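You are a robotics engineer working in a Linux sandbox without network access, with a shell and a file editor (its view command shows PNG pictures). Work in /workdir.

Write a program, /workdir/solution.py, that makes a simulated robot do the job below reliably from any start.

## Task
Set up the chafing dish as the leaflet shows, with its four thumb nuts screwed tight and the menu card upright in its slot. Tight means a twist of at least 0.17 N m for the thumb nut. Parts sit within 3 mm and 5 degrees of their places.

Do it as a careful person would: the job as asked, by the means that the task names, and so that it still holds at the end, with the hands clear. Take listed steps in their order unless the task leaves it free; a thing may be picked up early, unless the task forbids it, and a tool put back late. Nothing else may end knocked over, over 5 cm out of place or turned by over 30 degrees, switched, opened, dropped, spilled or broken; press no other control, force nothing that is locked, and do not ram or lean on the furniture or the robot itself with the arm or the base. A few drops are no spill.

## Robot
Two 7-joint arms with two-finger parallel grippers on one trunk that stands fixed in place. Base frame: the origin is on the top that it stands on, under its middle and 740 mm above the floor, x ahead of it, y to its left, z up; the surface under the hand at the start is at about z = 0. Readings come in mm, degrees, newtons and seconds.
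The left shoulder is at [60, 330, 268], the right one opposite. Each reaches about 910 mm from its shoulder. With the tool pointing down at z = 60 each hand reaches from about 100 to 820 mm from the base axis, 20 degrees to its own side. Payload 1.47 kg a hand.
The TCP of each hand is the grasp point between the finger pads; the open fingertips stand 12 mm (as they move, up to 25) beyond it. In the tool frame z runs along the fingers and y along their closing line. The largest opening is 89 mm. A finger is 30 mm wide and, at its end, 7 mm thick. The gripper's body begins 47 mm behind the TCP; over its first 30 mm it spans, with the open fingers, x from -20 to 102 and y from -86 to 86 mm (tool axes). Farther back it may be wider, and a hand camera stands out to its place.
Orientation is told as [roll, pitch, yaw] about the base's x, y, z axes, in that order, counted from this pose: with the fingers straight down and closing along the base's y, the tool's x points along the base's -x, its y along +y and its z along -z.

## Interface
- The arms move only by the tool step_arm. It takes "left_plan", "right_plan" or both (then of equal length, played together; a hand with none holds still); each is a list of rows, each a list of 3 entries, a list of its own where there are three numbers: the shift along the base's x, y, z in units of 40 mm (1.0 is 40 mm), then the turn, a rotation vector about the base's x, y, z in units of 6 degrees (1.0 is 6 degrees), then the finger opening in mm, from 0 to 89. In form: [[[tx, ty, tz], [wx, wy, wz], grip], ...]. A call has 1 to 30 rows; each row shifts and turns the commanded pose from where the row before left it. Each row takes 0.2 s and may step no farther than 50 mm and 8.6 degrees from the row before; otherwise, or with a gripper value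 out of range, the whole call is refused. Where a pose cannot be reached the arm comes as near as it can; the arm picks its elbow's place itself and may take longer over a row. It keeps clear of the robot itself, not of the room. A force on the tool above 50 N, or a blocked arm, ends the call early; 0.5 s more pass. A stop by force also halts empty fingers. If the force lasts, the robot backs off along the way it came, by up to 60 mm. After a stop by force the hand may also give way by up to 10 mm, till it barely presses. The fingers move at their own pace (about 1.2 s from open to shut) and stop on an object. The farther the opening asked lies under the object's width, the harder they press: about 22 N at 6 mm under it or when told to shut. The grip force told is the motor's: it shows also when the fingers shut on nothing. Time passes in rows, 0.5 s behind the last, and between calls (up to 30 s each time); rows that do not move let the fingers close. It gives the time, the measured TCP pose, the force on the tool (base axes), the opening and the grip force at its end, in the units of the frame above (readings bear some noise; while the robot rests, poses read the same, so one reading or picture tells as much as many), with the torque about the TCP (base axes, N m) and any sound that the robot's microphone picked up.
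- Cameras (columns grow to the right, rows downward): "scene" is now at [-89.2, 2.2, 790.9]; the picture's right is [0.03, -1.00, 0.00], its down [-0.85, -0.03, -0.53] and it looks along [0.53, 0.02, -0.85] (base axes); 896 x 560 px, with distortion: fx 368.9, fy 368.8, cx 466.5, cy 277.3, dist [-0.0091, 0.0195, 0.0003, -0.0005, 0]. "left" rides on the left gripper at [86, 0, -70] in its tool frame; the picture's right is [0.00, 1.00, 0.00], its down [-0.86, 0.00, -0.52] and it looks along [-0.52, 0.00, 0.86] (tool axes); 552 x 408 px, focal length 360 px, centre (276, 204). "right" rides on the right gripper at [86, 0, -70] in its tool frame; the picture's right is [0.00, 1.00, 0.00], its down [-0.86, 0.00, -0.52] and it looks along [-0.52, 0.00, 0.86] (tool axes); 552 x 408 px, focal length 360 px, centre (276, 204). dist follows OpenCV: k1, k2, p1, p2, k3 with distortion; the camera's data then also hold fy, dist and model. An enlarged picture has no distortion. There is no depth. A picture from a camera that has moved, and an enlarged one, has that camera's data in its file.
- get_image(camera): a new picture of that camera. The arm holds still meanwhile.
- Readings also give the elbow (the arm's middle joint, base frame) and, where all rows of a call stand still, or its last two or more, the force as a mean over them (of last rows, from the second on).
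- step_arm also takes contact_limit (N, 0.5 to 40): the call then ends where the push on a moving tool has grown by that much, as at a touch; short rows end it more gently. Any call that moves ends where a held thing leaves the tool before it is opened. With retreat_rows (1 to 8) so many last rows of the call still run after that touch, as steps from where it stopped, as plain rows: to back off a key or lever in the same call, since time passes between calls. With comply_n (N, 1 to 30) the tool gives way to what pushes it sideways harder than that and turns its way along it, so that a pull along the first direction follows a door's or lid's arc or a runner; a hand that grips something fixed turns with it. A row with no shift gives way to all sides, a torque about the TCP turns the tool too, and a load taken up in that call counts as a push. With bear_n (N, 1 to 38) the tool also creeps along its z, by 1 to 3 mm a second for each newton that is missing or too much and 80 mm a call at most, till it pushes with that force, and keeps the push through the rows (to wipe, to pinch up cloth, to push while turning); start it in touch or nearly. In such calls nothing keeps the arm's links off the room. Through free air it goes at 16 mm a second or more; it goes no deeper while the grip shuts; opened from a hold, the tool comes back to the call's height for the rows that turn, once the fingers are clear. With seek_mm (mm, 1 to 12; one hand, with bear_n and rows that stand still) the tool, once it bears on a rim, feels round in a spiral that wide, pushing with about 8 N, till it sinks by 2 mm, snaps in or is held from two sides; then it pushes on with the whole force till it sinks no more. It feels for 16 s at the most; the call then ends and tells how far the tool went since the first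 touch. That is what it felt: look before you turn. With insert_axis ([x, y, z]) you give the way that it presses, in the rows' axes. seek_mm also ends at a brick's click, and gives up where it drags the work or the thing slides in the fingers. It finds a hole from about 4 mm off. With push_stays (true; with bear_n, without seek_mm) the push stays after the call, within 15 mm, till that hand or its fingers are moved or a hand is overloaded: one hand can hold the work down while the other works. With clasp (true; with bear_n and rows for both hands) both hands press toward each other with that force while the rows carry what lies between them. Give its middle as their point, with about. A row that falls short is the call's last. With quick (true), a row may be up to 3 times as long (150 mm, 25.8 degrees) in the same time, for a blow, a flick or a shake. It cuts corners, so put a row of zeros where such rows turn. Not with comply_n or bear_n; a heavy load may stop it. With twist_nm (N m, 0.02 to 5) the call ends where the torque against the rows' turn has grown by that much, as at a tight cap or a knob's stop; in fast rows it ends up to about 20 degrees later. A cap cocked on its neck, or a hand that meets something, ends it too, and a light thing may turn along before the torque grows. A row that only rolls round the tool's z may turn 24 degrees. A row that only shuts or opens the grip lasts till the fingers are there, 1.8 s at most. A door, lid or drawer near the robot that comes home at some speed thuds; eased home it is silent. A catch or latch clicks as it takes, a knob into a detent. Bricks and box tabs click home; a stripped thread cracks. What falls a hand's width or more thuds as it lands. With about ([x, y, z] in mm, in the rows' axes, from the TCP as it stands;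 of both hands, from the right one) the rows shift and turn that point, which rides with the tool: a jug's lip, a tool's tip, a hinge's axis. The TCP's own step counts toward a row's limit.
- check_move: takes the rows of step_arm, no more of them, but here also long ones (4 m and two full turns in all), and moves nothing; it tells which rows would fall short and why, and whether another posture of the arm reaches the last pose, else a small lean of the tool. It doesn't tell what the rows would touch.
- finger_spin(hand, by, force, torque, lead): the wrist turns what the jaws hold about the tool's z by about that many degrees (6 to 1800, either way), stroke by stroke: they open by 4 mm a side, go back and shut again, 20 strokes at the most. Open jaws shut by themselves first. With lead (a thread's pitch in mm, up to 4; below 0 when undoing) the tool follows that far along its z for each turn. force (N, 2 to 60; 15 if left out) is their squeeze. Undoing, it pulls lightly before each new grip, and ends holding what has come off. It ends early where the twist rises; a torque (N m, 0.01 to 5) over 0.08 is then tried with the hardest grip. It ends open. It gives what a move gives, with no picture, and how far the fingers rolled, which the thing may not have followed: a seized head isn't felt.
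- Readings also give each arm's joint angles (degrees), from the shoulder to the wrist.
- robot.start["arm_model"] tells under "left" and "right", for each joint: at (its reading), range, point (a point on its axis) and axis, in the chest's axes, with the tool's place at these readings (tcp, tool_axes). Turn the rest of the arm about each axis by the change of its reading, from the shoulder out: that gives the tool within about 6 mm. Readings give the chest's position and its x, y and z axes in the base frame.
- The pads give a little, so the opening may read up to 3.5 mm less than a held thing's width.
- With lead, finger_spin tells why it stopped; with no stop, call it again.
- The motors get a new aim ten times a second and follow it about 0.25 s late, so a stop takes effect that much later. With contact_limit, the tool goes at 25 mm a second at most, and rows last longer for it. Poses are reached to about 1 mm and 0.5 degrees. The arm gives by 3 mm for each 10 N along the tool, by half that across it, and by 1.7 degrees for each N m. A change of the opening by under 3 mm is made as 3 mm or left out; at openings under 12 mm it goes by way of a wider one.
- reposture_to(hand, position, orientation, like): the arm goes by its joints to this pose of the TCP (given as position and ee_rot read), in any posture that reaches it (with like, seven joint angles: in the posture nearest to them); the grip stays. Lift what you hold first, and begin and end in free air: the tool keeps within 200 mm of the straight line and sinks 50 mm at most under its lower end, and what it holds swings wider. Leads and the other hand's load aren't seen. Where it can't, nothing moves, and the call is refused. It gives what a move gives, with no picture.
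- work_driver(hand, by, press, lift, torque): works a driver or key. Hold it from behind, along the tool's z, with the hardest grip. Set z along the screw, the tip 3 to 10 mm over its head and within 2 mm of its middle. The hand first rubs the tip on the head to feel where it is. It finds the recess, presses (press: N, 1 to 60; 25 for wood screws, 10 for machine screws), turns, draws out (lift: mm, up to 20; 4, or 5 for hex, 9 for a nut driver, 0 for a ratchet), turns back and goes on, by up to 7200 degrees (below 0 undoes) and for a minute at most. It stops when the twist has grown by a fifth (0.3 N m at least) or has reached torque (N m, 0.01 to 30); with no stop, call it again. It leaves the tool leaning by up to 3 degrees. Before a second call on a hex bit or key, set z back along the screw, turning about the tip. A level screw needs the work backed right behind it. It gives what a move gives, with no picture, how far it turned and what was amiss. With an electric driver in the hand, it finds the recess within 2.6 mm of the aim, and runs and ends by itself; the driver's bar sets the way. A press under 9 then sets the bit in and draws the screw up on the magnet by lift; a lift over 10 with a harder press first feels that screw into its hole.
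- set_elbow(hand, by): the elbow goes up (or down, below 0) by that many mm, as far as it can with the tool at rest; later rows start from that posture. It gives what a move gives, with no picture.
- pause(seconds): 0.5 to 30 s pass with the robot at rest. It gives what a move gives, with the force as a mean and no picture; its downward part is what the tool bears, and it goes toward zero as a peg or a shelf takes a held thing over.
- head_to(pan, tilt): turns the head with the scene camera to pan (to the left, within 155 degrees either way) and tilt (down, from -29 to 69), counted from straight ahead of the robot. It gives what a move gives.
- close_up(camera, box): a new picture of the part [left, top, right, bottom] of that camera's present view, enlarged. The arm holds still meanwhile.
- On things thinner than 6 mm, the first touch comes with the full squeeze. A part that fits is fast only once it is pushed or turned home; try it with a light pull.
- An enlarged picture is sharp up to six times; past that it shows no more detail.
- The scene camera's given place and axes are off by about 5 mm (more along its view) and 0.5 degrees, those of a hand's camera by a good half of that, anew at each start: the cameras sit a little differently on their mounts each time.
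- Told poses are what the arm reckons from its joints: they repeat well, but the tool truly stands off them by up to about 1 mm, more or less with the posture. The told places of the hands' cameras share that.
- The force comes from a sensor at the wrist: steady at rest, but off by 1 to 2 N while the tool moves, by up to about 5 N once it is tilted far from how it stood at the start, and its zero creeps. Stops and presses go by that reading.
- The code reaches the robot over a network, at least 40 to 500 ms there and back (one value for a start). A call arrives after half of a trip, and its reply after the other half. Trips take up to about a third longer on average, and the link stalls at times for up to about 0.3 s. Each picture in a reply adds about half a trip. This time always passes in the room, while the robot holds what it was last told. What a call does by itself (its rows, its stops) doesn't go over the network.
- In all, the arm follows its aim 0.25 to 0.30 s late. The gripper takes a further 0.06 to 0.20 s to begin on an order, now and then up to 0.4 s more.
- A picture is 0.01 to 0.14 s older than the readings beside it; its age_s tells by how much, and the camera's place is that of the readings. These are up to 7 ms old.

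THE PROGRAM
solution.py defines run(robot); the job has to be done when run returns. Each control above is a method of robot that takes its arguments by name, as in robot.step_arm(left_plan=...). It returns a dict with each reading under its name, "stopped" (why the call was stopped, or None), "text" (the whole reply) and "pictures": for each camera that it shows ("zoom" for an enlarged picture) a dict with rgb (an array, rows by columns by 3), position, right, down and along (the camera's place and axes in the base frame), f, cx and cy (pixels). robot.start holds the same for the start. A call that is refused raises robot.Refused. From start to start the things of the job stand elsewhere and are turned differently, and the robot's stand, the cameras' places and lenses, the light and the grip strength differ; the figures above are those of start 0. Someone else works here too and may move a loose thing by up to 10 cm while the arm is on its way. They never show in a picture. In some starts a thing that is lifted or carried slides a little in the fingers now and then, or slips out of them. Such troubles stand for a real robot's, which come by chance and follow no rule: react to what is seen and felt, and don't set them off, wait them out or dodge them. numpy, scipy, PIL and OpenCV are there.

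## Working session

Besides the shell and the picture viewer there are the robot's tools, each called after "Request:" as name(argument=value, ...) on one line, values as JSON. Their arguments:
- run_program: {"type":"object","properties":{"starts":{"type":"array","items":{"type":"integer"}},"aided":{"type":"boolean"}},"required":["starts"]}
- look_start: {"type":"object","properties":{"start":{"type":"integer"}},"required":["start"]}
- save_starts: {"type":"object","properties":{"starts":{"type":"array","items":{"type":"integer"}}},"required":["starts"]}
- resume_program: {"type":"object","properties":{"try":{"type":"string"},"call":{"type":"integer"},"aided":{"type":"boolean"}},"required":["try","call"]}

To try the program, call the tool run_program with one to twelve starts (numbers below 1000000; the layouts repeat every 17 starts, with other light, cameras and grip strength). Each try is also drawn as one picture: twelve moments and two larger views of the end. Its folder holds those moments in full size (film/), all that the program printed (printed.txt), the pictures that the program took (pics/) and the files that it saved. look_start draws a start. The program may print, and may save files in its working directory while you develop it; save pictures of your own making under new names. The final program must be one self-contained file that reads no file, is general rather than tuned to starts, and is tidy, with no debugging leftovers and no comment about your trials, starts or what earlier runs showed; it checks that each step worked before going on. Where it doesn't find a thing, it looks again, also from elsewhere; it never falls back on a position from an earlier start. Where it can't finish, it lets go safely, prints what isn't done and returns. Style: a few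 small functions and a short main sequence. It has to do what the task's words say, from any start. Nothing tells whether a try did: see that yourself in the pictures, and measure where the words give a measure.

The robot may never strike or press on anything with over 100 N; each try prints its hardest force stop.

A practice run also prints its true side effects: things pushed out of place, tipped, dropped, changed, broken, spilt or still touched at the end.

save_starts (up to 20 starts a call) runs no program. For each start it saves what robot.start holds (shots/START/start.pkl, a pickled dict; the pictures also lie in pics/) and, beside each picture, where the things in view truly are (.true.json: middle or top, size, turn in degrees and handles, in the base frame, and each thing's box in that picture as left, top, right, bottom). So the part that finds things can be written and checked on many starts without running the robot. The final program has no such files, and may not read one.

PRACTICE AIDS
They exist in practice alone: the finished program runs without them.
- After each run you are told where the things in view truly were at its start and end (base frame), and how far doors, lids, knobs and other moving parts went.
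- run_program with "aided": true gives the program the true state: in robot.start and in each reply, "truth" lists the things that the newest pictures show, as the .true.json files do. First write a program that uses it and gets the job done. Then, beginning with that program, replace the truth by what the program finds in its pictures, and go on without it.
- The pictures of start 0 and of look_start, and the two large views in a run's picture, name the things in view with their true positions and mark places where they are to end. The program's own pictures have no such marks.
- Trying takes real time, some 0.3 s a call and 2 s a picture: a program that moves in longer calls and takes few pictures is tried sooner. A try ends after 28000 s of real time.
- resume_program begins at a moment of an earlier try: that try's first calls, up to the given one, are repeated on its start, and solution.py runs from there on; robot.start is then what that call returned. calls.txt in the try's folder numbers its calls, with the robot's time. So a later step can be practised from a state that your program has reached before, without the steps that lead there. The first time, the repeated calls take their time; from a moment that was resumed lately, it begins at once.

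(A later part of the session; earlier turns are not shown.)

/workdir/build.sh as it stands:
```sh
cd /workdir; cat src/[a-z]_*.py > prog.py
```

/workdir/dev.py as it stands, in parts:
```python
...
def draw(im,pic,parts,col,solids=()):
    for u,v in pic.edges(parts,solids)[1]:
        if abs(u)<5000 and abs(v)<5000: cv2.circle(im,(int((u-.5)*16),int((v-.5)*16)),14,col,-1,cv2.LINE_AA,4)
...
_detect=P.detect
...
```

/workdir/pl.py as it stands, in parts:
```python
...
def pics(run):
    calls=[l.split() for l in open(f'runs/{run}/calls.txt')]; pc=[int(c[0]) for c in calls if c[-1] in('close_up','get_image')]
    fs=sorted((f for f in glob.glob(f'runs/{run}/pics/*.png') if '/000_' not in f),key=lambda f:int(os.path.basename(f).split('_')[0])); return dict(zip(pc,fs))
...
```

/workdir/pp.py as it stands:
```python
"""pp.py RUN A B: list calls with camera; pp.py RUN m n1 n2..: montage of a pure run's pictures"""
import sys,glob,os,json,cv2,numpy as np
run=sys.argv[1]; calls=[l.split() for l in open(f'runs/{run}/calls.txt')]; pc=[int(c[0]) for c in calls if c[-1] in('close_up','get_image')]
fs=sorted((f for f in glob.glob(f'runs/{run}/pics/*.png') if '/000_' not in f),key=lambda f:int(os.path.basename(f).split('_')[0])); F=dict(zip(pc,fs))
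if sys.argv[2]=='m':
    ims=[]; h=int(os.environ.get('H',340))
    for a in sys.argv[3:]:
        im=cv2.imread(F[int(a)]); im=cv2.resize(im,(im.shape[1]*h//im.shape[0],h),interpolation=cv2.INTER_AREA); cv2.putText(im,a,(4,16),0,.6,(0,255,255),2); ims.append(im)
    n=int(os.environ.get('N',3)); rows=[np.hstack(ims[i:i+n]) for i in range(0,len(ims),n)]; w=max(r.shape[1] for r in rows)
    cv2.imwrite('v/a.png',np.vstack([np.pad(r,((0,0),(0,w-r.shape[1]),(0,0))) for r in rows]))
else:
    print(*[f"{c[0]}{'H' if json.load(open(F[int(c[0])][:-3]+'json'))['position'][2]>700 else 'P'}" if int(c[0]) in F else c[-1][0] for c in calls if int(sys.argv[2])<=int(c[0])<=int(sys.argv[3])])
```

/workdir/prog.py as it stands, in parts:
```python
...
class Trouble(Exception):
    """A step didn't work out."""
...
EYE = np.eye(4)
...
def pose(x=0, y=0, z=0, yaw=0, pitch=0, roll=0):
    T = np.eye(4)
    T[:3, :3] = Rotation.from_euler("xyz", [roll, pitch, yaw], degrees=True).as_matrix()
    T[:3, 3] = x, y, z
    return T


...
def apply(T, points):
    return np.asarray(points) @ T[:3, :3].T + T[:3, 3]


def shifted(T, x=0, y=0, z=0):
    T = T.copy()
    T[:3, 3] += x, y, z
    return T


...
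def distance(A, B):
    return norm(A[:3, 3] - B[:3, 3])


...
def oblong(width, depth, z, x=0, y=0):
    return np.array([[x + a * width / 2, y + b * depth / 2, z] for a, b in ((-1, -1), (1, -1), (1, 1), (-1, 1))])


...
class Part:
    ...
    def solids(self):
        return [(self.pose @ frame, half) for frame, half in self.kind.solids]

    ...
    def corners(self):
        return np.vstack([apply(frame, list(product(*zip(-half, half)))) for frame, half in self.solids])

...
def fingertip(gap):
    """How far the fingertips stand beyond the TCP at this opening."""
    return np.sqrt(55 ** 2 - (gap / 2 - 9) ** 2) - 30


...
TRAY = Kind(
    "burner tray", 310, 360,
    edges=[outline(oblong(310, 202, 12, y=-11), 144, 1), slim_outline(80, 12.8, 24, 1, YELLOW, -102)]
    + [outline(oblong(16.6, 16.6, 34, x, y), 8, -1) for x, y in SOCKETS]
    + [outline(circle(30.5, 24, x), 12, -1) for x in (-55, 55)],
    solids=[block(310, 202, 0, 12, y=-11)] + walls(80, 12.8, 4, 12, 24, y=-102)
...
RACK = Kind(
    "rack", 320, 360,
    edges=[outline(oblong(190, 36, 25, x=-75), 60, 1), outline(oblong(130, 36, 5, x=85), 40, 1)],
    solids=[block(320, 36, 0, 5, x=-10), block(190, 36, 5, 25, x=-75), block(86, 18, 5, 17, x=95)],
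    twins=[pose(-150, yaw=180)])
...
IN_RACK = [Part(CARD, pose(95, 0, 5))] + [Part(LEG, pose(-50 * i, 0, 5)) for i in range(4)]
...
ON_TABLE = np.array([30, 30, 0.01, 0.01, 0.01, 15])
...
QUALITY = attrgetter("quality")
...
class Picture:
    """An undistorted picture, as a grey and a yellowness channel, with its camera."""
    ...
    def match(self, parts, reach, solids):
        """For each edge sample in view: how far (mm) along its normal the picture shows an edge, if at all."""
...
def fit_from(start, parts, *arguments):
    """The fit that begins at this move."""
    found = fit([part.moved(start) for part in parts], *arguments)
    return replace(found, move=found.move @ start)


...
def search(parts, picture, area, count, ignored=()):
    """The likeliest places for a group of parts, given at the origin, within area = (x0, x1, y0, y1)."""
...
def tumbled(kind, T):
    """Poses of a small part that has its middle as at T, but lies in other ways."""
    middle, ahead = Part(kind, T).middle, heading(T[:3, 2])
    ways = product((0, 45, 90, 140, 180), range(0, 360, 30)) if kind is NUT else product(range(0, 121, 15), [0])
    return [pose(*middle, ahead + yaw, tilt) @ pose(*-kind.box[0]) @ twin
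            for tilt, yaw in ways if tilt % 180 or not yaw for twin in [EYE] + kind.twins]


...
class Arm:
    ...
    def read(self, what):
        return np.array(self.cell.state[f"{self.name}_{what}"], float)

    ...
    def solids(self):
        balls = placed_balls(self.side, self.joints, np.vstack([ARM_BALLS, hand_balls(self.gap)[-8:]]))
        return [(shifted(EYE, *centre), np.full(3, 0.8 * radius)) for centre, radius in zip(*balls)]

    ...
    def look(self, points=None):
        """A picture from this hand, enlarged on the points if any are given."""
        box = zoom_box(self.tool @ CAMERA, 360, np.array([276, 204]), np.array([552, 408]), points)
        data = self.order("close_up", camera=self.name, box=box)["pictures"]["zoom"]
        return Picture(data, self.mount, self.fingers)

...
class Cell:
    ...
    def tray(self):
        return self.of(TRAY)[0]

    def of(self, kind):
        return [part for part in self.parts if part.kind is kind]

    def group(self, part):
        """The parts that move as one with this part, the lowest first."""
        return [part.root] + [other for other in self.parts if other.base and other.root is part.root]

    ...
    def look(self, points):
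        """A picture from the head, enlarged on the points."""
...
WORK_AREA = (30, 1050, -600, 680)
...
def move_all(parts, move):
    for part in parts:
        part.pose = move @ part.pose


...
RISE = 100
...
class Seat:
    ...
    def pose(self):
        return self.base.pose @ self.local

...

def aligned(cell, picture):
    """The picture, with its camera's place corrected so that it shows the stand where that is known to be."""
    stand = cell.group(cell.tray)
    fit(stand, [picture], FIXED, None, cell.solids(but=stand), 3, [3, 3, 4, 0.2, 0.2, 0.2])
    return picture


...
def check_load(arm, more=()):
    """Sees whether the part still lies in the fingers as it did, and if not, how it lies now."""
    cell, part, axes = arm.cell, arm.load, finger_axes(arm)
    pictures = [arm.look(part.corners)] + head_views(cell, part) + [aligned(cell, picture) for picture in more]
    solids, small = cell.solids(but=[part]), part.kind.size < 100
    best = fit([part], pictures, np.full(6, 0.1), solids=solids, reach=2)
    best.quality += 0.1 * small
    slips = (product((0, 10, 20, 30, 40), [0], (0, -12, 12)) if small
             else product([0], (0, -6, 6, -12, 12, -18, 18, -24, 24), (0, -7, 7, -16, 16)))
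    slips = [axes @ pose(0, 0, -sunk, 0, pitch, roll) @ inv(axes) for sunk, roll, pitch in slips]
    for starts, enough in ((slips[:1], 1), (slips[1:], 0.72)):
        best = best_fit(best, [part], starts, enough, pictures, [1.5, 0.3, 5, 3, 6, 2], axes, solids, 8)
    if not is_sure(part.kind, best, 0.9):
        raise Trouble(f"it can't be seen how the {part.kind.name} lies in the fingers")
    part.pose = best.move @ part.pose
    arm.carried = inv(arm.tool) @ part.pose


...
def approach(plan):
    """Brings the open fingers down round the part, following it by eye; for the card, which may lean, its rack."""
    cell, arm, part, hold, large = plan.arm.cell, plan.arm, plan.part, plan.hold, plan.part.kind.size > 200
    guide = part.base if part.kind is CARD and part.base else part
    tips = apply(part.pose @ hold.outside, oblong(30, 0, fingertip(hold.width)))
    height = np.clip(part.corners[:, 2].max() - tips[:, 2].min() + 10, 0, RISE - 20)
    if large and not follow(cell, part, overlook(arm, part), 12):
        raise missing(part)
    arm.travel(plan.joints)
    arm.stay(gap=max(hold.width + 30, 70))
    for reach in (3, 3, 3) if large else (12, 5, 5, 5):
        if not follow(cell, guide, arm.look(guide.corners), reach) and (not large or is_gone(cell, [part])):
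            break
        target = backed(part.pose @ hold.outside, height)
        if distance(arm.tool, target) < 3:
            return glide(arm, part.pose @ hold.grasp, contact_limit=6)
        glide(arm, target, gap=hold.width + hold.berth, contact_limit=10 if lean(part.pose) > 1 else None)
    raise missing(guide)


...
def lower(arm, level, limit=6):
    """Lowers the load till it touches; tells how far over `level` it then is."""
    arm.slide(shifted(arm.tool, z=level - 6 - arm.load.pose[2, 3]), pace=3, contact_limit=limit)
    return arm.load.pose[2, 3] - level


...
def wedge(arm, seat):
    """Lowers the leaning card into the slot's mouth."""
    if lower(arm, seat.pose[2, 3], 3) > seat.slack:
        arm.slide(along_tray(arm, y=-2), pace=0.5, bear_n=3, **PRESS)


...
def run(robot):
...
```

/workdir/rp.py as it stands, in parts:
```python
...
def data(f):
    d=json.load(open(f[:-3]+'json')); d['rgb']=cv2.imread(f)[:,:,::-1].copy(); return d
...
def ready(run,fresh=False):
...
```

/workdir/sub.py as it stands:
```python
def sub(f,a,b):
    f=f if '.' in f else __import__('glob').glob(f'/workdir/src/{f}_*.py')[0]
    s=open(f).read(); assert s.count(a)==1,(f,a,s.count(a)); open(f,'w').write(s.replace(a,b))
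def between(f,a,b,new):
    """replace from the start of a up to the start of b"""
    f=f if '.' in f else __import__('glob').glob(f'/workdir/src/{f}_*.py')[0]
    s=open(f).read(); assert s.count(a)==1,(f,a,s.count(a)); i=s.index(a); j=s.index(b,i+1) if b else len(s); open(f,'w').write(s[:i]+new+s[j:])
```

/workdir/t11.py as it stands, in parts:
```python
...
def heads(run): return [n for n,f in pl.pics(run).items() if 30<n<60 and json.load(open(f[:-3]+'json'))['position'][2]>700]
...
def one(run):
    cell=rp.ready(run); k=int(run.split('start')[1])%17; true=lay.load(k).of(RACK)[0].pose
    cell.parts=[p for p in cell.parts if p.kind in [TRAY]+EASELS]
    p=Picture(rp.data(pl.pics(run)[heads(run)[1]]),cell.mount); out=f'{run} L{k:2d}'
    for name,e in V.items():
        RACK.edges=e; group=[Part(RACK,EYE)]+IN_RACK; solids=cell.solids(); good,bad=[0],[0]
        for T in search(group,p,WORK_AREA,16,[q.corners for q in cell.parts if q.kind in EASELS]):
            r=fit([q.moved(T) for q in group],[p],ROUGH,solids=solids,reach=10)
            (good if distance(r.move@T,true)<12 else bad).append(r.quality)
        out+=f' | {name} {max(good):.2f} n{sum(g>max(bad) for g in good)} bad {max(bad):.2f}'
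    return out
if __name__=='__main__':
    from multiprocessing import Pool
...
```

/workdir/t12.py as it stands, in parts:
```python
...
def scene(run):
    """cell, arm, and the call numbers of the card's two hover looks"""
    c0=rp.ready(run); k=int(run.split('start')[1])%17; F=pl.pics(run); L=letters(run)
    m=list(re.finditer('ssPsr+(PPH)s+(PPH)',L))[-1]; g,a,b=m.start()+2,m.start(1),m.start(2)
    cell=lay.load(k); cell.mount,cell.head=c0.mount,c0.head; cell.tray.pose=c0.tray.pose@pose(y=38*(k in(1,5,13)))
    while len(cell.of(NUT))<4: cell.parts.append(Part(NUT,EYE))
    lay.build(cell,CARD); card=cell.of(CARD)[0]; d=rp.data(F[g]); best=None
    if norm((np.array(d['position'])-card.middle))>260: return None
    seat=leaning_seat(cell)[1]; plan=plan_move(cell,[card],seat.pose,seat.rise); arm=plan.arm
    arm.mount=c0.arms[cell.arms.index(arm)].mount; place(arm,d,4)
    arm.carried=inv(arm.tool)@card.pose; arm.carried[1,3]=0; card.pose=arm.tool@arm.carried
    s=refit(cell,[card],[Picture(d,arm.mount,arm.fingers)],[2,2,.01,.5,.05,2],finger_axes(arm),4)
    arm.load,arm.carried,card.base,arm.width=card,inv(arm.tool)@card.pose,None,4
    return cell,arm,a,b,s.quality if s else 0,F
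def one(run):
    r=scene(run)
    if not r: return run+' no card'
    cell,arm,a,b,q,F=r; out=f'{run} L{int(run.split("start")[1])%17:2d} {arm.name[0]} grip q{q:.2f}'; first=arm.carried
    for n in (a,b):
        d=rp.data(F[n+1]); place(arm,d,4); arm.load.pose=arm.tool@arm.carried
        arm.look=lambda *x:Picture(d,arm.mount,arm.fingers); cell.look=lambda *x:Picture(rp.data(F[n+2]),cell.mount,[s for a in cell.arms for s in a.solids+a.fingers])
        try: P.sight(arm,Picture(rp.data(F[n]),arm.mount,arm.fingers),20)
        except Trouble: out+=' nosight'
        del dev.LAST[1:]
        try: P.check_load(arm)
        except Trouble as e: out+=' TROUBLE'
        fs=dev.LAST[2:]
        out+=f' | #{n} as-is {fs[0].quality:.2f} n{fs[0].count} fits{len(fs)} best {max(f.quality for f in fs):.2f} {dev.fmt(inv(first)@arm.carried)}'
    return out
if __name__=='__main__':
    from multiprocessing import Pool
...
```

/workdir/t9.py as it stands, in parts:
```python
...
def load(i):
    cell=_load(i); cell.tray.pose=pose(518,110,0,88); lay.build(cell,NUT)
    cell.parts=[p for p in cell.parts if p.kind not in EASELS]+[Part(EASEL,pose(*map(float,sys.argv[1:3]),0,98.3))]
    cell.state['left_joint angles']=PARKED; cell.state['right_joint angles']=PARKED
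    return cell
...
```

```bash
cd /workdir && for f in $(grep -l "PLAN menu card" runs/*/log.txt); do grep -A1 -E "^#[0-9]+ step_arm .=[0-9]x\[ *-?0\. +-?0\. +-1[0-9]\.[0-9]* .* g0 contact_limit=3" $f | grep -v "^--" | tr '\n' ' ' | sed "s|^|$(dirname $f | cut -c6-) |" | cut -c1-260; echo; done | grep -v "^$" | tail -40
```

```text
023_start9 #345 step_arm l=4x[  0.    0.  -11.8   0.    0.    0. ] g0 contact_limit=3       t510.2/102 [613.3, -28.6, 87.0] [19.6, 12.9, 132.2] F [0.6, -0.4, 0.1] M [0.13, 0.09, 0.08] gap 4.2 25.6 left joints allow a turn about the tool's z of: [170.0, -230.0]
026_start56 #506 step_arm l=5x[  0.    0.  -12.2   0.    0.    0. ] g0 contact_limit=3       t679.7/883 [654.8, 115.7, 92.8] [-17.2, -10.2, -85.4] F [-0.2, 0.6, -0.3] M [-0.11, 0.01, 0.06] gap 4.0 25.2 left joints allow a turn about the tool's z of: [300.0, -8
027_start18 #724 step_arm l=5x[  0.    0.  -13.9   0.    0.    0. ] g0 contact_limit=3       t1097.8/1449 [642.3, 114.1, 90.3] [15.5, 11.8, 92.2] F [-0.6, 0.3, 0.3] M [-0.03, 0.0, 0.09] gap 4.1 22.7 left joints allow a turn about the tool's z of: [120.0, -270.
027_start71 #533 step_arm l=5x[  0.    0.  -13.7   0.    0.    0. ] g0 contact_limit=3       t702.1/1072 [610.1, -45.2, 88.7] [18.5, 0.2, 132.6] F [0.9, -0.1, 0.5] M [0.01, 0.06, -0.01] gap 4.0 25.9 left joints allow a turn about the tool's z of: [170.0, -210.
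027_start74 #580 step_arm l=5x[  0.   0. -14.   0.   0.   0.] g0 contact_limit=3       t777.5/1100 [596.6, -35.2, 87.3] [19.1, -0.6, 134.2] F [0.0, 1.5, 0.7] M [-0.11, 0.02, -0.02] gap 4.0 25.6 left joints allow a turn about the tool's z of: [170.0, -210.0] st
027_start75 #462 step_arm l=5x[  0.    0.  -13.9   0.    0.    0. ] g0 contact_limit=3       t665.3/929 [607.9, -14.1, 87.7] [19.1, -0.8, 135.8] F [-0.5, 0.3, 0.3] M [0.02, -0.11, 0.02] gap 4.0 25.9 left joints allow a turn about the tool's z of: [170.0, -210.
028_start101 #667 step_arm l=5x[  0.   0. -14.   0.   0.   0.] g0 contact_limit=3       t1745.3/2339 [620.9, 4.3, 87.4] [19.4, -0.4, 139.6] F [1.2, 0.5, 0.2] M [-0.02, 0.1, -0.01] gap 4.0 25.6 left joints allow a turn about the tool's z of: [170.0, -210.0] sto
028_start86 #744 step_arm l=5x[  0.    0.  -14.5   0.    0.    0. ] g0 contact_limit=3       t1597.1/2222 [641.4, 108.4, 87.0] [-17.4, -12.5, -87.6] F [0.5, 0.4, 0.9] M [-0.06, -0.02, -0.07] gap 4.0 25.3 left joints allow a turn about the tool's z of: [300.0, 
029_start89 #545 step_arm l=5x[  0.    0.  -13.2   0.    0.    0. ] g0 contact_limit=3       t797.1/997 [606.5, -21.7, 86.2] [19.6, 10.6, 143.5] F [0.2, 0.3, 0.7] M [-0.04, 0.02, -0.03] gap 4.1 25.4 left joints allow a turn about the tool's z of: [190.0, -220.
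030_start0 #721 step_arm l=5x[  0.    0.  -14.2   0.    0.    0. ] g0 contact_limit=3       t1295.5/1453 [599.1, -33.5, 85.8] [18.6, 0.1, 137.1] F [-0.2, 0.7, 0.1] M [-0.09, -0.07, 0.1] gap 4.0 20.0 left joints allow a turn about the tool's z of: [180.0, -210.
030_start116 #507 step_arm l=5x[  0.    0.  -14.6   0.    0.    0. ] g0 contact_limit=3       t687.9/849 [623.5, -41.4, 90.0] [20.0, 8.6, 133.9] F [-0.1, -1.2, 0.0] M [0.23, -0.03, -0.01] gap 3.9 20.3 left joints allow a turn about the tool's z of: [170.0, -22
030_start95 #551 step_arm l=5x[  0.    0.  -14.1   0.    0.    0. ] g0 contact_limit=3       t844.5/969 [628.5, -28.9, 86.6] [19.1, 11.4, 139.3] F [0.5, 0.2, -0.1] M [-0.04, 0.03, -0.15] gap 4.1 25.8 left joints allow a turn about the tool's z of: [180.0, -220
031_start0 #586 step_arm l=5x[  0.    0.  -14.3   0.    0.    0. ] g0 contact_limit=3       t1021.4/1389 [599.9, -33.4, 88.6] [18.8, 10.7, 140.8] F [-0.1, 0.6, 0.8] M [-0.03, -0.05, 0.04] gap 4.0 19.5 left joints allow a turn about the tool's z of: [190.0, -22
031_start104 #618 step_arm l=5x[  0.    0.  -14.4   0.    0.    0. ] g0 contact_limit=3       t1167.6/1503 [580.5, -22.8, 102.2] [21.2, 11.2, 137.2] F [0.5, -0.5, -0.3] M [0.05, 0.03, -0.02] gap 4.0 26.0 left joints allow a turn about the tool's z of: [180.0, 
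031_start108 #839 step_arm l=5x[  0.    0.  -13.9   0.    0.    0. ] g0 contact_limit=3       t1316.7/1863 [619.7, -9.7, 94.3] [20.0, 17.0, 136.7] F [-0.2, 0.3, 0.7] M [0.0, 0.03, 0.02] gap 4.1 25.8 left joints allow a turn about the tool's z of: [180.0, -230.
034_start136 #717 step_arm l=5x[  0.    0.  -14.3   0.    0.    0. ] g0 contact_limit=3       t1534.4/2389 [602.1, -35.8, 85.2] [19.3, -1.2, 138.0] F [0.6, 0.4, 1.4] M [-0.08, -0.02, -0.12] gap 4.1 26.3 left joints allow a turn about the tool's z of: [180.0, -
034_start139 #769 step_arm l=5x[  0.    0.  -13.8   0.    0.    0. ] g0 contact_limit=3       t1945.3/2986 [583.2, -60.8, 85.8] [19.7, 12.0, 136.3] F [0.1, -1.1, 0.9] M [0.19, 0.05, 0.01] gap 4.0 23.6 left joints allow a turn about the tool's z of: [180.0, -22
034_start143 #684 step_arm l=5x[  0.    0.  -13.9   0.    0.    0. ] g0 contact_limit=3       t1570.0/2529 [607.2, -10.6, 86.4] [19.9, 11.5, 140.5] F [-0.7, 0.2, 0.6] M [0.0, -0.09, 0.13] gap 4.0 25.3 left joints allow a turn about the tool's z of: [180.0, -22
034_start144 #642 step_arm l=5x[  0.    0.  -14.2   0.    0.    0. ] g0 contact_limit=3       t1726.1/2542 [617.4, -20.3, 86.6] [19.3, 10.7, 144.9] F [0.4, -0.8, 0.1] M [0.14, -0.01, -0.04] gap 4.0 26.0 left joints allow a turn about the tool's z of: [190.0, -
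034_start145 #647 step_arm l=5x[  0.    0.  -13.9   0.    0.    0. ] g0 contact_limit=3       t1774.9/2592 [617.3, -31.6, 88.5] [19.6, 11.2, 131.9] F [1.2, 0.4, 0.2] M [0.06, 0.07, -0.05] gap 4.0 25.8 left joints allow a turn about the tool's z of: [170.0, -22
034_start148 #694 step_arm l=5x[  0.    0.  -14.4   0.    0.    0. ] g0 contact_limit=3       t1605.0/2506 [595.6, -19.2, 85.7] [18.9, 11.3, 147.9] F [1.0, 1.1, -1.1] M [-0.21, 0.05, -0.16] gap 4.1 26.3 left joints allow a turn about the tool's z of: [200.0, -
034_start149 #671 step_arm l=5x[  0.    0.  -13.7   0.    0.    0. ] g0 contact_limit=3       t1530.0/2405 [629.1, 89.6, 86.6] [-20.0, -11.1, -91.9] F [-0.6, 0.1, 0.9] M [0.0, -0.09, 0.1] gap 3.9 22.4 left joints allow a turn about the tool's z of: [300.0, -80
034_start150 #661 step_arm l=5x[  0.    0.  -14.2   0.    0.    0. ] g0 contact_limit=3       t1493.3/2354 [622.2, -42.8, 87.1] [19.8, 10.7, 133.9] F [-0.5, -0.7, -0.3] M [0.11, -0.08, 0.07] gap 4.1 25.7 left joints allow a turn about the tool's z of: [170.0, 
036_start159 #821 step_arm l=5x[  0.    0.  -14.2   0.    0.    0. ] g0 contact_limit=3       t1794.4/2732 [618.9, -13.8, 87.2] [19.2, 11.7, 137.7] F [1.0, -1.1, -0.4] M [0.05, 0.11, -0.14] gap 4.0 25.6 left joints allow a turn about the tool's z of: [180.0, -
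036_start161 #753 step_arm l=5x[  0.    0.  -14.5   0.    0.    0. ] g0 contact_limit=3       t1661.3/2534 [610.5, -25.4, 87.5] [20.0, 11.5, 144.1] F [0.4, 0.4, 0.3] M [0.0, -0.04, 0.1] gap 4.0 26.1 left joints allow a turn about the tool's z of: [190.0, -220.
036_start163 #690 step_arm l=5x[  0.    0.  -14.4   0.    0.    0. ] g0 contact_limit=3       t1681.8/2587 [623.6, -35.4, 86.2] [19.9, 10.7, 138.9] F [0.3, 0.0, 1.1] M [-0.01, 0.05, 0.02] gap 4.2 25.7 left joints allow a turn about the tool's z of: [180.0, -22
036_start169 #684 step_arm l=5x[  0.    0.  -13.5   0.    0.    0. ] g0 contact_limit=3       t1641.6/2497 [621.4, 4.8, 86.7] [19.3, 11.1, 143.3] F [0.5, -0.4, 1.0] M [0.08, 0.04, 0.05] gap 4.1 25.0 left joints allow a turn about the tool's z of: [180.0, -220.
036_start170 #632 step_arm l=5x[  0.    0.  -13.9   0.    0.    0. ] g0 contact_limit=3       t1613.3/2487 [600.8, -34.7, 88.5] [18.9, 10.9, 142.6] F [0.1, -0.6, 0.2] M [0.14, -0.06, -0.04] gap 4.2 25.6 left joints allow a turn about the tool's z of: [190.0, -
043_start209 #847 step_arm l=5x[  0.    0.  -13.6   0.    0.    0. ] g0 contact_limit=3       t1747.5/2373 [653.4, 113.0, 92.7] [-16.8, -11.6, -85.5] F [1.1, 1.5, 0.9] M [-0.17, -0.04, 0.01] gap 4.0 25.8 left joints allow a turn about the tool's z of: [300.0, 
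044_start212 #733 step_arm l=5x[  0.    0.  -14.3   0.    0.    0. ] g0 contact_limit=3       t1844.4/2875 [612.2, -28.2, 89.1] [19.8, 10.6, 143.9] F [-0.2, 0.1, -0.5] M [0.07, 0.0, 0.03] gap 4.0 22.7 left joints allow a turn about the tool's z of: [190.0, -21
044_start213 #830 step_arm l=5x[  0.   0. -14.   0.   0.   0.] g0 contact_limit=3       t1839.6/2900 [616.2, -31.1, 91.2] [18.9, 12.1, 131.5] F [0.1, 0.1, 0.2] M [-0.01, 0.03, 0.04] gap 4.1 25.5 left joints allow a turn about the tool's z of: [170.0, -230.0] s
044_start214 #700 step_arm l=5x[  0.    0.  -14.2   0.    0.    0. ] g0 contact_limit=3       t1740.8/2839 [603.3, -37.2, 90.1] [18.8, 10.9, 138.3] F [-0.9, -0.6, -0.5] M [0.06, -0.1, 0.04] gap 4.0 25.4 left joints allow a turn about the tool's z of: [180.0, -
044_start215 #673 step_arm l=5x[  0.    0.  -14.2   0.    0.    0. ] g0 contact_limit=3       t1619.7/2680 [618.9, -17.1, 88.2] [19.5, 12.9, 138.1] F [-0.8, 1.0, -0.7] M [-0.06, -0.1, 0.02] gap 4.0 21.9 left joints allow a turn about the tool's z of: [180.0, -
044_start217 #701 step_arm l=5x[  0.    0.  -13.9   0.    0.    0. ] g0 contact_limit=3       t1517.8/2502 [626.1, 89.3, 86.5] [19.9, 13.1, 88.0] F [-0.3, -0.5, 1.6] M [0.12, -0.11, -0.02] gap 4.0 25.9 left joints allow a turn about the tool's z of: [100.0, -2
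044_start218 #716 step_arm l=5x[  0.    0.  -14.1   0.    0.    0. ] g0 contact_limit=3       t1688.8/2747 [621.9, -41.9, 87.0] [20.1, 11.0, 134.1] F [0.0, -0.5, -1.6] M [0.03, 0.01, 0.13] gap 4.0 20.8 left joints allow a turn about the tool's z of: [170.0, -2
044_start220 #694 step_arm l=5x[  0.   0. -14.   0.   0.   0.] g0 contact_limit=3       t1732.8/2677 [621.3, 4.5, 88.5] [19.2, 11.3, 143.5] F [2.4, -0.2, 0.3] M [0.15, 0.27, -0.11] gap 4.0 24.3 left joints allow a turn about the tool's z of: [180.0, -220.0] st
044_start221 #744 step_arm l=5x[  0.   0. -14.   0.   0.   0.] g0 contact_limit=3       t2075.7/3133 [603.2, -35.3, 91.7] [19.1, 1.2, 137.7] F [1.1, 1.0, 0.6] M [-0.12, 0.16, 0.0] gap 4.1 25.6 left joints allow a turn about the tool's z of: [180.0, -210.0] sto
044_start222 #747 step_arm l=5x[  0.    0.  -14.1   0.    0.    0. ] g0 contact_limit=3       t1598.5/2567 [639.7, 110.7, 92.6] [-17.4, -12.7, -88.3] F [1.3, -1.0, 0.0] M [0.07, 0.16, -0.05] gap 4.1 25.8 left joints allow a turn about the tool's z of: [300.0, 
044_start223 #757 step_arm l=5x[  0.    0.  -14.4   0.    0.    0. ] g0 contact_limit=3       t1709.8/2665 [578.1, -39.4, 86.8] [19.6, 1.9, 135.0] F [0.5, -0.1, 0.2] M [0.01, 0.12, -0.06] gap 3.9 25.2 left joints allow a turn about the tool's z of: [180.0, -21
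044_start224 #928 step_arm l=5x[  0.    0.  -14.6   0.    0.    0. ] g0 contact_limit=3       t1985.3/3170 [579.9, -68.6, 88.5] [19.0, 9.9, 135.4] F [-1.6, -2.2, 0.0] M [0.35, -0.23, 0.07] gap 4.1 23.8 left joints allow a turn about the tool's z of: [180.0, -2
```

```bash
cd /workdir && cat > /tmp/t.py <<'E'
import glob,re
out=[]
for f in sorted(glob.glob('runs/*/log.txt')):
    L=open(f).read().split('\n'); z=None
    for i,l in enumerate(L):
        m=re.match(r'#\d+ step_arm l=\dx\[ *-?0\. +-?0\. +(-1\d\.\d*) .* g0 contact_limit=3 *$',l)
        if m and z:
            e=float(re.search(r'\[[^,]*, [^,]*, ([^\]]*)\]',L[i+1]).group(1))
            out.append(f"{f[5:-8].replace('_start','/')}:{e-(z+float(m.group(1))+6):.1f}{'' if 'stopped' in L[i+1] else '!'}")
        if l.startswith('     t') and (' l=' in L[i-1] or 'hand=left' in L[i-1]): z=float(re.search(r'\[[^,]*, [^,]*, ([^\]]*)\]',l).group(1))
print(*out)
E
python /tmp/t.py
```

```text
023/9:-1.7 026/56:0.3 027/18:-1.8 027/71:3.0 027/74:4.0 027/75:2.8 028/101:2.3 028/86:-0.5 029/89:-1.7 030/0:2.0 030/116:2.7 030/95:-3.1 031/0:1.9 031/104:-6.4! 031/108:-1.2 034/136:-1.1 034/139:-0.2 034/143:-1.4 034/144:-0.4 034/145:1.8 034/148:-2.1 034/149:-1.6 034/150:0.9 036/159:-1.5 036/161:0.7 036/163:-0.1 036/169:-2.2 036/170:0.2 043/209:1.3 044/212:1.7 044/213:3.1 044/214:1.5 044/215:0.1 044/217:-0.3 044/218:-0.1 044/220:0.8 044/221:2.3 044/222:1.3 044/223:1.6 044/224:0.2
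```

```bash
cd /workdir && cat > /tmp/e3.py <<'E'
from sub import *
sub('g','''    slips = (product((0, 10, 20, 30, 40), [0], (0, -12, 12)) if small
''','''    slips = (product(np.arange(0, np.clip(overlap(part, arm.tool, arm.gap) - 2.5, 1, 41), 10), [0], (0, -12, 12))
             if small else''')
sub('g','''else             else product(''','''else product(''')
sub('g','''    tips = apply(part.pose @ hold.outside, oblong(30, 0, fingertip(hold.width)))
    height = np.clip(part.corners[:, 2].max() - tips[:, 2].min() + 10, 0, RISE - 20)
''','''    height = np.clip(overlap(part, part.pose @ hold.outside, hold.width) + 10, 0, RISE - 20)
''')
sub('g','''def aligned(cell, picture):''','''def overlap(part, tool, gap):
    """How far the fingertips reach down past the part's top, and so how far it can sink between them."""
    return part.corners[:, 2].max() - apply(tool, oblong(30, 0, fingertip(gap)))[:, 2].min()


def aligned(cell, picture):''')
sub('h','''    if lower(arm, seat.pose[2, 3], 3) > seat.slack:
''','''    height = lower(arm, seat.pose[2, 3], 3)
    if height < -5:                                 # no touch: it lies deeper in the fingers than it seemed
        arm.carried = shifted(arm.carried, z=-8)
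        raise Trouble("the menu card doesn't reach its slot")
    if height > seat.slack:
''')
E
PYTHONPATH=. python /tmp/e3.py; sh build.sh; grep -n -A16 "^def check_load" prog.py; export OMP_NUM_THREADS=1; python t12.py 049_start268 049_start260 045_start226 049_start269; N=3 H=340 python pp.py 049_start260 m 750 751
```

```text
1461:def check_load(arm, more=()):
1462-    """Sees whether the part still lies in the fingers as it did, and if not, how it lies now."""
1463-    cell, part, axes = arm.cell, arm.load, finger_axes(arm)
1464-    pictures = [arm.look(part.corners)] + head_views(cell, part) + [aligned(cell, picture) for picture in more]
1465-    solids, small = cell.solids(but=[part]), part.kind.size < 100
1466-    best = fit([part], pictures, np.full(6, 0.1), solids=solids, reach=2)
1467-    best.quality += 0.1 * small
1468-    slips = (product(np.arange(0, np.clip(overlap(part, arm.tool, arm.gap) - 2.5, 1, 41), 10), [0], (0, -12, 12))
1469-             if small else product([0], (0, -6, 6, -12, 12, -18, 18, -24, 24), (0, -7, 7, -16, 16)))
1470-    slips = [axes @ pose(0, 0, -sunk, 0, pitch, roll) @ inv(axes) for sunk, roll, pitch in slips]
1471-    for starts, enough in ((slips[:1], 1), (slips[1:], 0.72)):
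1472-        best = best_fit(best, [part], starts, enough, pictures, [1.5, 0.3, 5, 3, 6, 2], axes, solids, 8)
1473-    if not is_sure(part.kind, best, 0.9):
1474-        raise Trouble(f"it can't be seen how the {part.kind.name} lies in the fingers")
1475-    part.pose = best.move @ part.pose
1476-    arm.carried = inv(arm.tool) @ part.pose
1477-
049_start268 L13 l grip q0.00 | #690 as-is 0.16 n105 fits2 best 0.80 (-3.2 -0.6 -0.3|-0.9 0.3 -0.2) | #694 as-is 0.64 n72 fits4 best 0.65 (-1.5 -0.3 0.9|-0.9 -1.0 -0.0)
049_start260 L 5 l grip q0.69 nosight | #711 as-is 0.41 n129 fits2 best 0.78 (1.2 -0.0 2.2|0.0 -0.2 0.2) nosight | #715 as-is 0.23 n89 fits4 best 0.46 (18.1 -0.1 4.6|-0.1 -17.0 0.1)
045_start226 L 5 l grip q0.81 nosight | #635 as-is 0.72 n112 fits4 best 0.72 (0.0 -0.0 0.0|0.0 0.0 0.0) nosight | #639 as-is 0.42 n84 fits4 best 0.48 (0.5 0.2 0.8|0.2 -0.6 0.4)
049_start269 L14 l grip q0.59 | #675 as-is 0.74 n120 fits2 best 0.74 (-0.0 0.0 -0.0|-0.0 -0.0 0.0) | #679 as-is 0.46 n89 fits3 best 0.76 (2.7 0.6 -0.2|0.3 -3.6 0.7)
```

View /workdir/v/a.png

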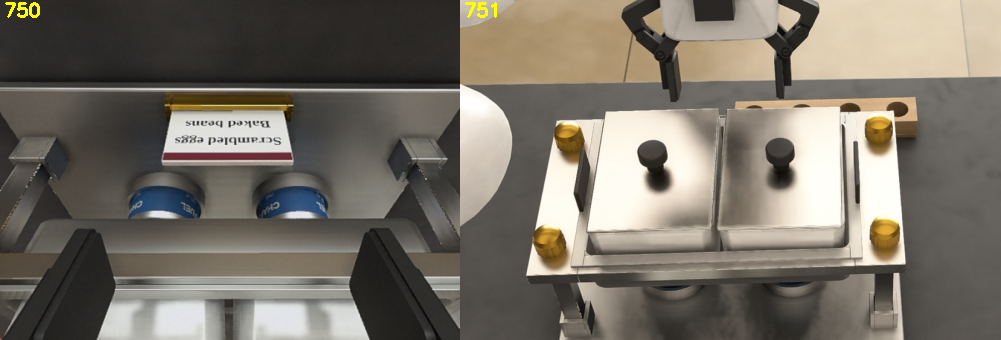

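```bash
cd /workdir && python - <<'E'
s=open('t12.py').read()
s=s.replace("    arm.load,arm.carried,card.base","""    w=rp.data(F[a]); stand=cell.group(cell.tray); h=Picture(rp.data(F[a+2]),cell.mount)
    f=max((fit_from(pose(*y*cell.tray.pose[:2,1]),stand,[Picture(w,arm.mount),h],ON_TABLE,None,[],6) for y in (-38,-30,0,30,38)),key=QUALITY); move_all(stand,f.move)
    arm.load,arm.carried,card.base""")
s=s.replace("        fs=dev.LAST[2:]\n","""        fs=dev.LAST[2:]
        if len(sys.argv)>1:
            p=arm.look(); dev.draw(p.im,p,[arm.load],(0,0,255),cell.solids([arm.load])); cv2.imwrite(f'v/c_{run}_{n}.png',p.im[:,176:376])
""")
open('t12.py','w').write(s)
E
export OMP_NUM_THREADS=1; python t12.py | cut -c10-220
```

```text
225 L 4 l grip q0.62 | #744 as-is 0.75 n105 fits2 best 0.75 (-0.0 -0.0 0.0|0.0 0.0 0.0) | #748 as-is 0.96 n77 fits2 best 0.96 (0.0 -0.1 -0.0|0.1 0.0 0.0)
226 L 5 l grip q0.81 | #635 as-is 0.89 n93 fits2 best 0.89 (0.0 -0.0 -0.0|0.0 0.0 0.0) | #639 as-is 0.94 n56 fits2 best 0.94 (0.0 -0.0 0.0|0.0 0.0 0.0)
227 L 6 l grip q0.81 | #817 as-is 0.89 n118 fits2 best 0.89 (0.0 0.0 0.0|-0.0 -0.0 -0.0) | #821 as-is 0.93 n87 fits2 best 0.94 (0.5 -0.1 -0.1|-0.1 -0.8 -0.1)
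228 L 7 l grip q0.57 | #658 as-is 0.59 n117 fits2 best 0.92 (0.6 -0.4 0.6|-0.4 0.6 -0.2) | #662 as-is 0.64 n88 fits2 best 0.89 (0.5 0.0 0.7|-0.1 -0.6 0.2)
229 L 8 l grip q0.80 | #841 as-is 0.43 n117 fits2 best 0.90 (-2.6 -0.1 0.9|-0.1 0.7 -0.0) | #845 as-is 0.84 n89 fits2 best 0.89 (-1.1 0.3 0.2|0.3 -0.3 0.1)
230 no card
231 no card
232 no card
233 L12 l grip q0.70 | #760 as-is 0.83 n117 fits2 best 0.90 (0.6 -0.1 1.2|-0.2 0.5 0.0) | #764 as-is 0.98 n91 fits2 best 0.98 (0.6 -0.1 1.2|-0.2 0.5 0.0)
234 L13 l grip q0.56 | #736 as-is 0.35 n93 fits2 best 0.72 (2.3 0.1 -0.5|0.2 -0.4 -0.1) | #740 as-is 0.29 n58 fits2 best 0.88 (1.1 -0.6 2.0|-0.5 0.3 -0.2)
235 L14 l grip q0.64 | #609 as-is 0.51 n118 fits2 best 0.84 (-2.0 0.1 1.3|-0.1 0.8 0.2) | #613 as-is 0.93 n87 fits2 best 0.93 (-2.0 0.1 1.3|-0.1 0.8 0.2)
248 L10 l grip q0.70 | #735 as-is 0.84 n118 fits2 best 0.90 (-0.9 -0.5 0.6|-0.5 0.5 -0.2) | #739 as-is 0.97 n88 fits2 best 0.97 (-0.9 -0.5 0.6|-0.5 0.5 -0.2)
249 no card
250 L12 l grip q0.83 | #717 as-is 0.67 n112 fits2 best 0.85 (-3.7 0.3 0.7|0.2 0.9 0.4) | #721 as-is 0.63 n87 fits2 best 0.89 (-1.5 0.3 0.8|0.2 -0.9 0.4)
251 L13 l grip q0.69 | #716 as-is 0.52 n102 fits2 best 0.84 (-1.4 0.3 -0.5|0.3 0.5 -0.1) | #720 as-is 0.94 n72 fits2 best 0.95 (-2.7 0.2 0.1|0.2 1.8 -0.1)
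252 L14 l grip q0.81 | #707 as-is 0.88 n118 fits2 best 0.91 (-0.9 -0.1 1.1|-0.2 0.7 -0.1) | #711 as-is 0.94 n88 fits2 best 0.94 (-0.9 -0.1 1.1|-0.2 0.7 -0.1)
254 L16 l grip q0.70 | #768 as-is 0.85 n114 fits2 best 0.87 (-0.2 -0.2 1.0|-0.2 0.1 -0.0) | #772 as-is 0.76 n86 fits2 best 0.76 (-0.2 -0.1 1.0|-0.2 0.1 -0.0)
255 L 0 l grip q0.00 | #647 as-is 0.84 n112 fits2 best 0.84 (-1.0 -0.2 0.1|-0.2 0.7 0.2) | #651 as-is 0.80 n83 fits2 best 0.80 (-1.0 -0.2 0.1|-0.2 0.7 0.2)
256 no card
257 L 2 l grip q0.83 | #887 as-is 0.71 n118 fits2 best 0.91 (-1.4 -0.1 0.7|-0.1 0.5 0.1) | #891 as-is 1.00 n90 fits1 best 1.00 (-1.4 -0.1 0.7|-0.1 0.5 0.1)
258 L 3 l grip q0.70 | #753 as-is 0.84 n116 fits2 best 0.90 (-1.1 -0.4 0.8|-0.4 0.8 -0.4) | #757 as-is 0.99 n87 fits2 best 0.99 (-1.1 -0.4 0.8|-0.4 0.8 -0.4)
259 L 4 l grip q0.83 | #759 as-is 0.48 n118 fits2 best 0.90 (-1.8 -0.1 1.1|-0.1 0.1 -0.1) | #763 as-is 1.01 n88 fits1 best 1.01 (-1.8 -0.1 1.1|-0.1 0.1 -0.1)
260 L 5 l grip q0.69 | #711 as-is 0.38 n109 fits2 best 0.88 (1.5 0.1 -0.4|0.1 -0.3 0.0) | #715 as-is 1.00 n66 fits2 best 1.00 (1.5 0.1 -0.4|0.1 -0.3 0.0)
261 L 6 l grip q0.76 | #674 as-is 0.67 n120 fits2 best 0.86 (-0.9 0.9 -0.3|1.0 -0.3 0.0) | #678 as-is 0.90 n87 fits2 best 0.92 (1.6 0.1 -1.1|0.1 -2.3 0.0)
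262 L 7 l grip q0.78 | #697 as-is 0.73 n111 fits2 best 0.79 (-0.1 -0.5 1.0|-0.7 1.2 -0.4) | #701 as-is 0.90 n84 fits2 best 0.90 (-0.1 -0.4 1.0|-0.7 1.2 -0.4)
263 L 8 l grip q0.82 | #685 as-is 1.04 n116 fits1 best 1.04 (-0.0 0.0 0.0|-0.0 0.0 -0.0) | #689 as-is 1.02 n88 fits1 best 1.02 (0.0 0.1 -0.0|-0.0 0.0 -0.0)
264 L 9 l grip q0.00 | #695 as-is 0.23 n72 fits16 best 0.52 (2.7 -0.6 -22.1|-10.1 -1.0 2.5) | #699 as-is 0.30 n72 fits7 best 0.58 (3.8 -5.7 -2.3|-18.5 -3.7 2.5)
265 L10 l grip q0.70 | #740 as-is 0.77 n117 fits2 best 0.87 (-0.8 -0.1 0.9|-0.2 0.5 0.1) | #744 as-is 0.99 n88 fits2 best 0.99 (-0.8 -0.1 0.9|-0.2 0.5 0.1)
266 L11 l grip q0.57 | #716 as-is 0.84 n120 fits2 best 0.84 (-0.0 0.0 0.0|-0.0 -0.0 -0.0) | #720 as-is 0.73 n89 fits2 best 0.88 (0.2 -0.4 1.0|-0.5 -0.5 -0.2)
267 L12 l grip q0.67 | #750 as-is 0.50 n102 fits2 best 0.83 (-2.4 0.3 0.2|0.2 0.8 0.0) | #754 as-is 0.81 n75 fits2 best 0.81 (-2.4 0.3 0.2|0.2 0.8 0.0)
268 L13 l grip q0.00 | #690 as-is 0.16 n105 fits2 best 0.79 (-3.2 -0.6 -0.3|-0.9 0.3 -0.2) | #694 as-is 0.64 n72 fits4 best 0.65 (-1.5 -0.3 0.9|-0.9 -1.0 -0.0)
269 L14 l grip q0.59 | #675 as-is 0.73 n120 fits2 best 0.73 (-0.0 0.0 -0.0|-0.0 -0.0 -0.0) | #679 as-is 0.48 n89 fits3 best 0.75 (2.4 0.6 -0.2|0.3 -3.3 0.8)
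```

```bash
cd /workdir && cat > t13.py <<'E'
import rp,dev,pl,lay,glob,json,sys
import prog as P
from prog import *
from t11 import heads
def one(run):
    cell=rp.ready(run); k=int(run.split('start')[1])%17; true=lay.load(k).of(RACK)[0].pose
    cell.parts=[p for p in cell.parts if p.kind in [TRAY]+EASELS]
    p=Picture(rp.data(pl.pics(run)[heads(run)[1]]),cell.mount); out=f'{run} L{k:2d}'
    for j in ((0,0),(3,7),(6,4)):
        del dev.LAST[1:]
        T=dev._detect(cell,[Part(RACK,EYE)]+IN_RACK,p,np.array(WORK_AREA)+np.repeat(j,2))
        q=[f.quality for f in dev.LAST[1:]]
        out+=f' | {distance(T[0],true):.0f} {max(q[:32]):.2f}>{max(q):.2f}'
    return out
if __name__=='__main__':
    from multiprocessing import Pool
    for l in Pool(2).imap(one,[f.split('/')[1] for f in sorted(glob.glob('runs/04[59]*/ready.pkl'))]): print(l,flush=True)
E
export OMP_NUM_THREADS=1; time python t13.py
```

```text
045_start225 L 4 | 4 0.90>0.90 | 4 0.90>0.90 | 4 0.90>0.90
045_start226 L 5 | 2 0.83>0.83 | 2 0.83>0.83 | 2 0.83>0.83
045_start227 L 6 | 1 0.87>0.87 | 1 0.87>0.87 | 1 0.86>0.87
045_start228 L 7 | 3 0.90>0.90 | 3 0.90>0.90 | 3 0.90>0.90
045_start229 L 8 | 2 0.85>0.85 | 2 0.83>0.85 | 2 0.83>0.85
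045_start230 L 9 | 1 0.84>0.84 | 1 0.84>0.84 | 1 0.84>0.84
045_start231 L10 | 1 0.92>0.92 | 1 0.92>0.92 | 1 0.92>0.92
045_start232 L11 | 1 0.88>0.88 | 1 0.88>0.88 | 1 0.88>0.88
045_start233 L12 | 3 0.93>0.93 | 3 0.93>0.93 | 3 0.93>0.93
045_start234 L13 | 5 0.85>0.85 | 5 0.85>0.85 | 5 0.85>0.85
045_start235 L14 | 2 0.90>0.90 | 2 0.90>0.90 | 2 0.90>0.90
049_start260 L 5 | 2 0.80>0.80 | 2 0.79>0.79 | 2 0.79>0.79
049_start261 L 6 | 2 0.91>0.91 | 2 0.91>0.91 | 2 0.91>0.91
049_start262 L 7 | 4 0.92>0.92 | 4 0.92>0.92 | 4 0.92>0.92
049_start263 L 8 | 2 0.91>0.91 | 2 0.91>0.91 | 2 0.91>0.91
049_start264 L 9 | 1 0.86>0.86 | 1 0.86>0.86 | 1 0.86>0.86
049_start265 L10 | 1 0.93>0.93 | 1 0.92>0.92 | 1 0.92>0.92
049_start266 L11 | 4 0.91>0.91 | 4 0.91>0.91 | 4 0.91>0.91
049_start267 L12 | 2 0.88>0.89 | 2 0.89>0.89 | 2 0.88>0.89
049_start268 L13 | 4 0.74>0.74 | 4 0.74>0.74 | 4 0.74>0.74
049_start269 L14 | 2 0.85>0.85 | 2 0.85>0.85 | 2 0.85>0.85
real	3m33.557s
user	6m44.691s
sys	0m1.341s
```

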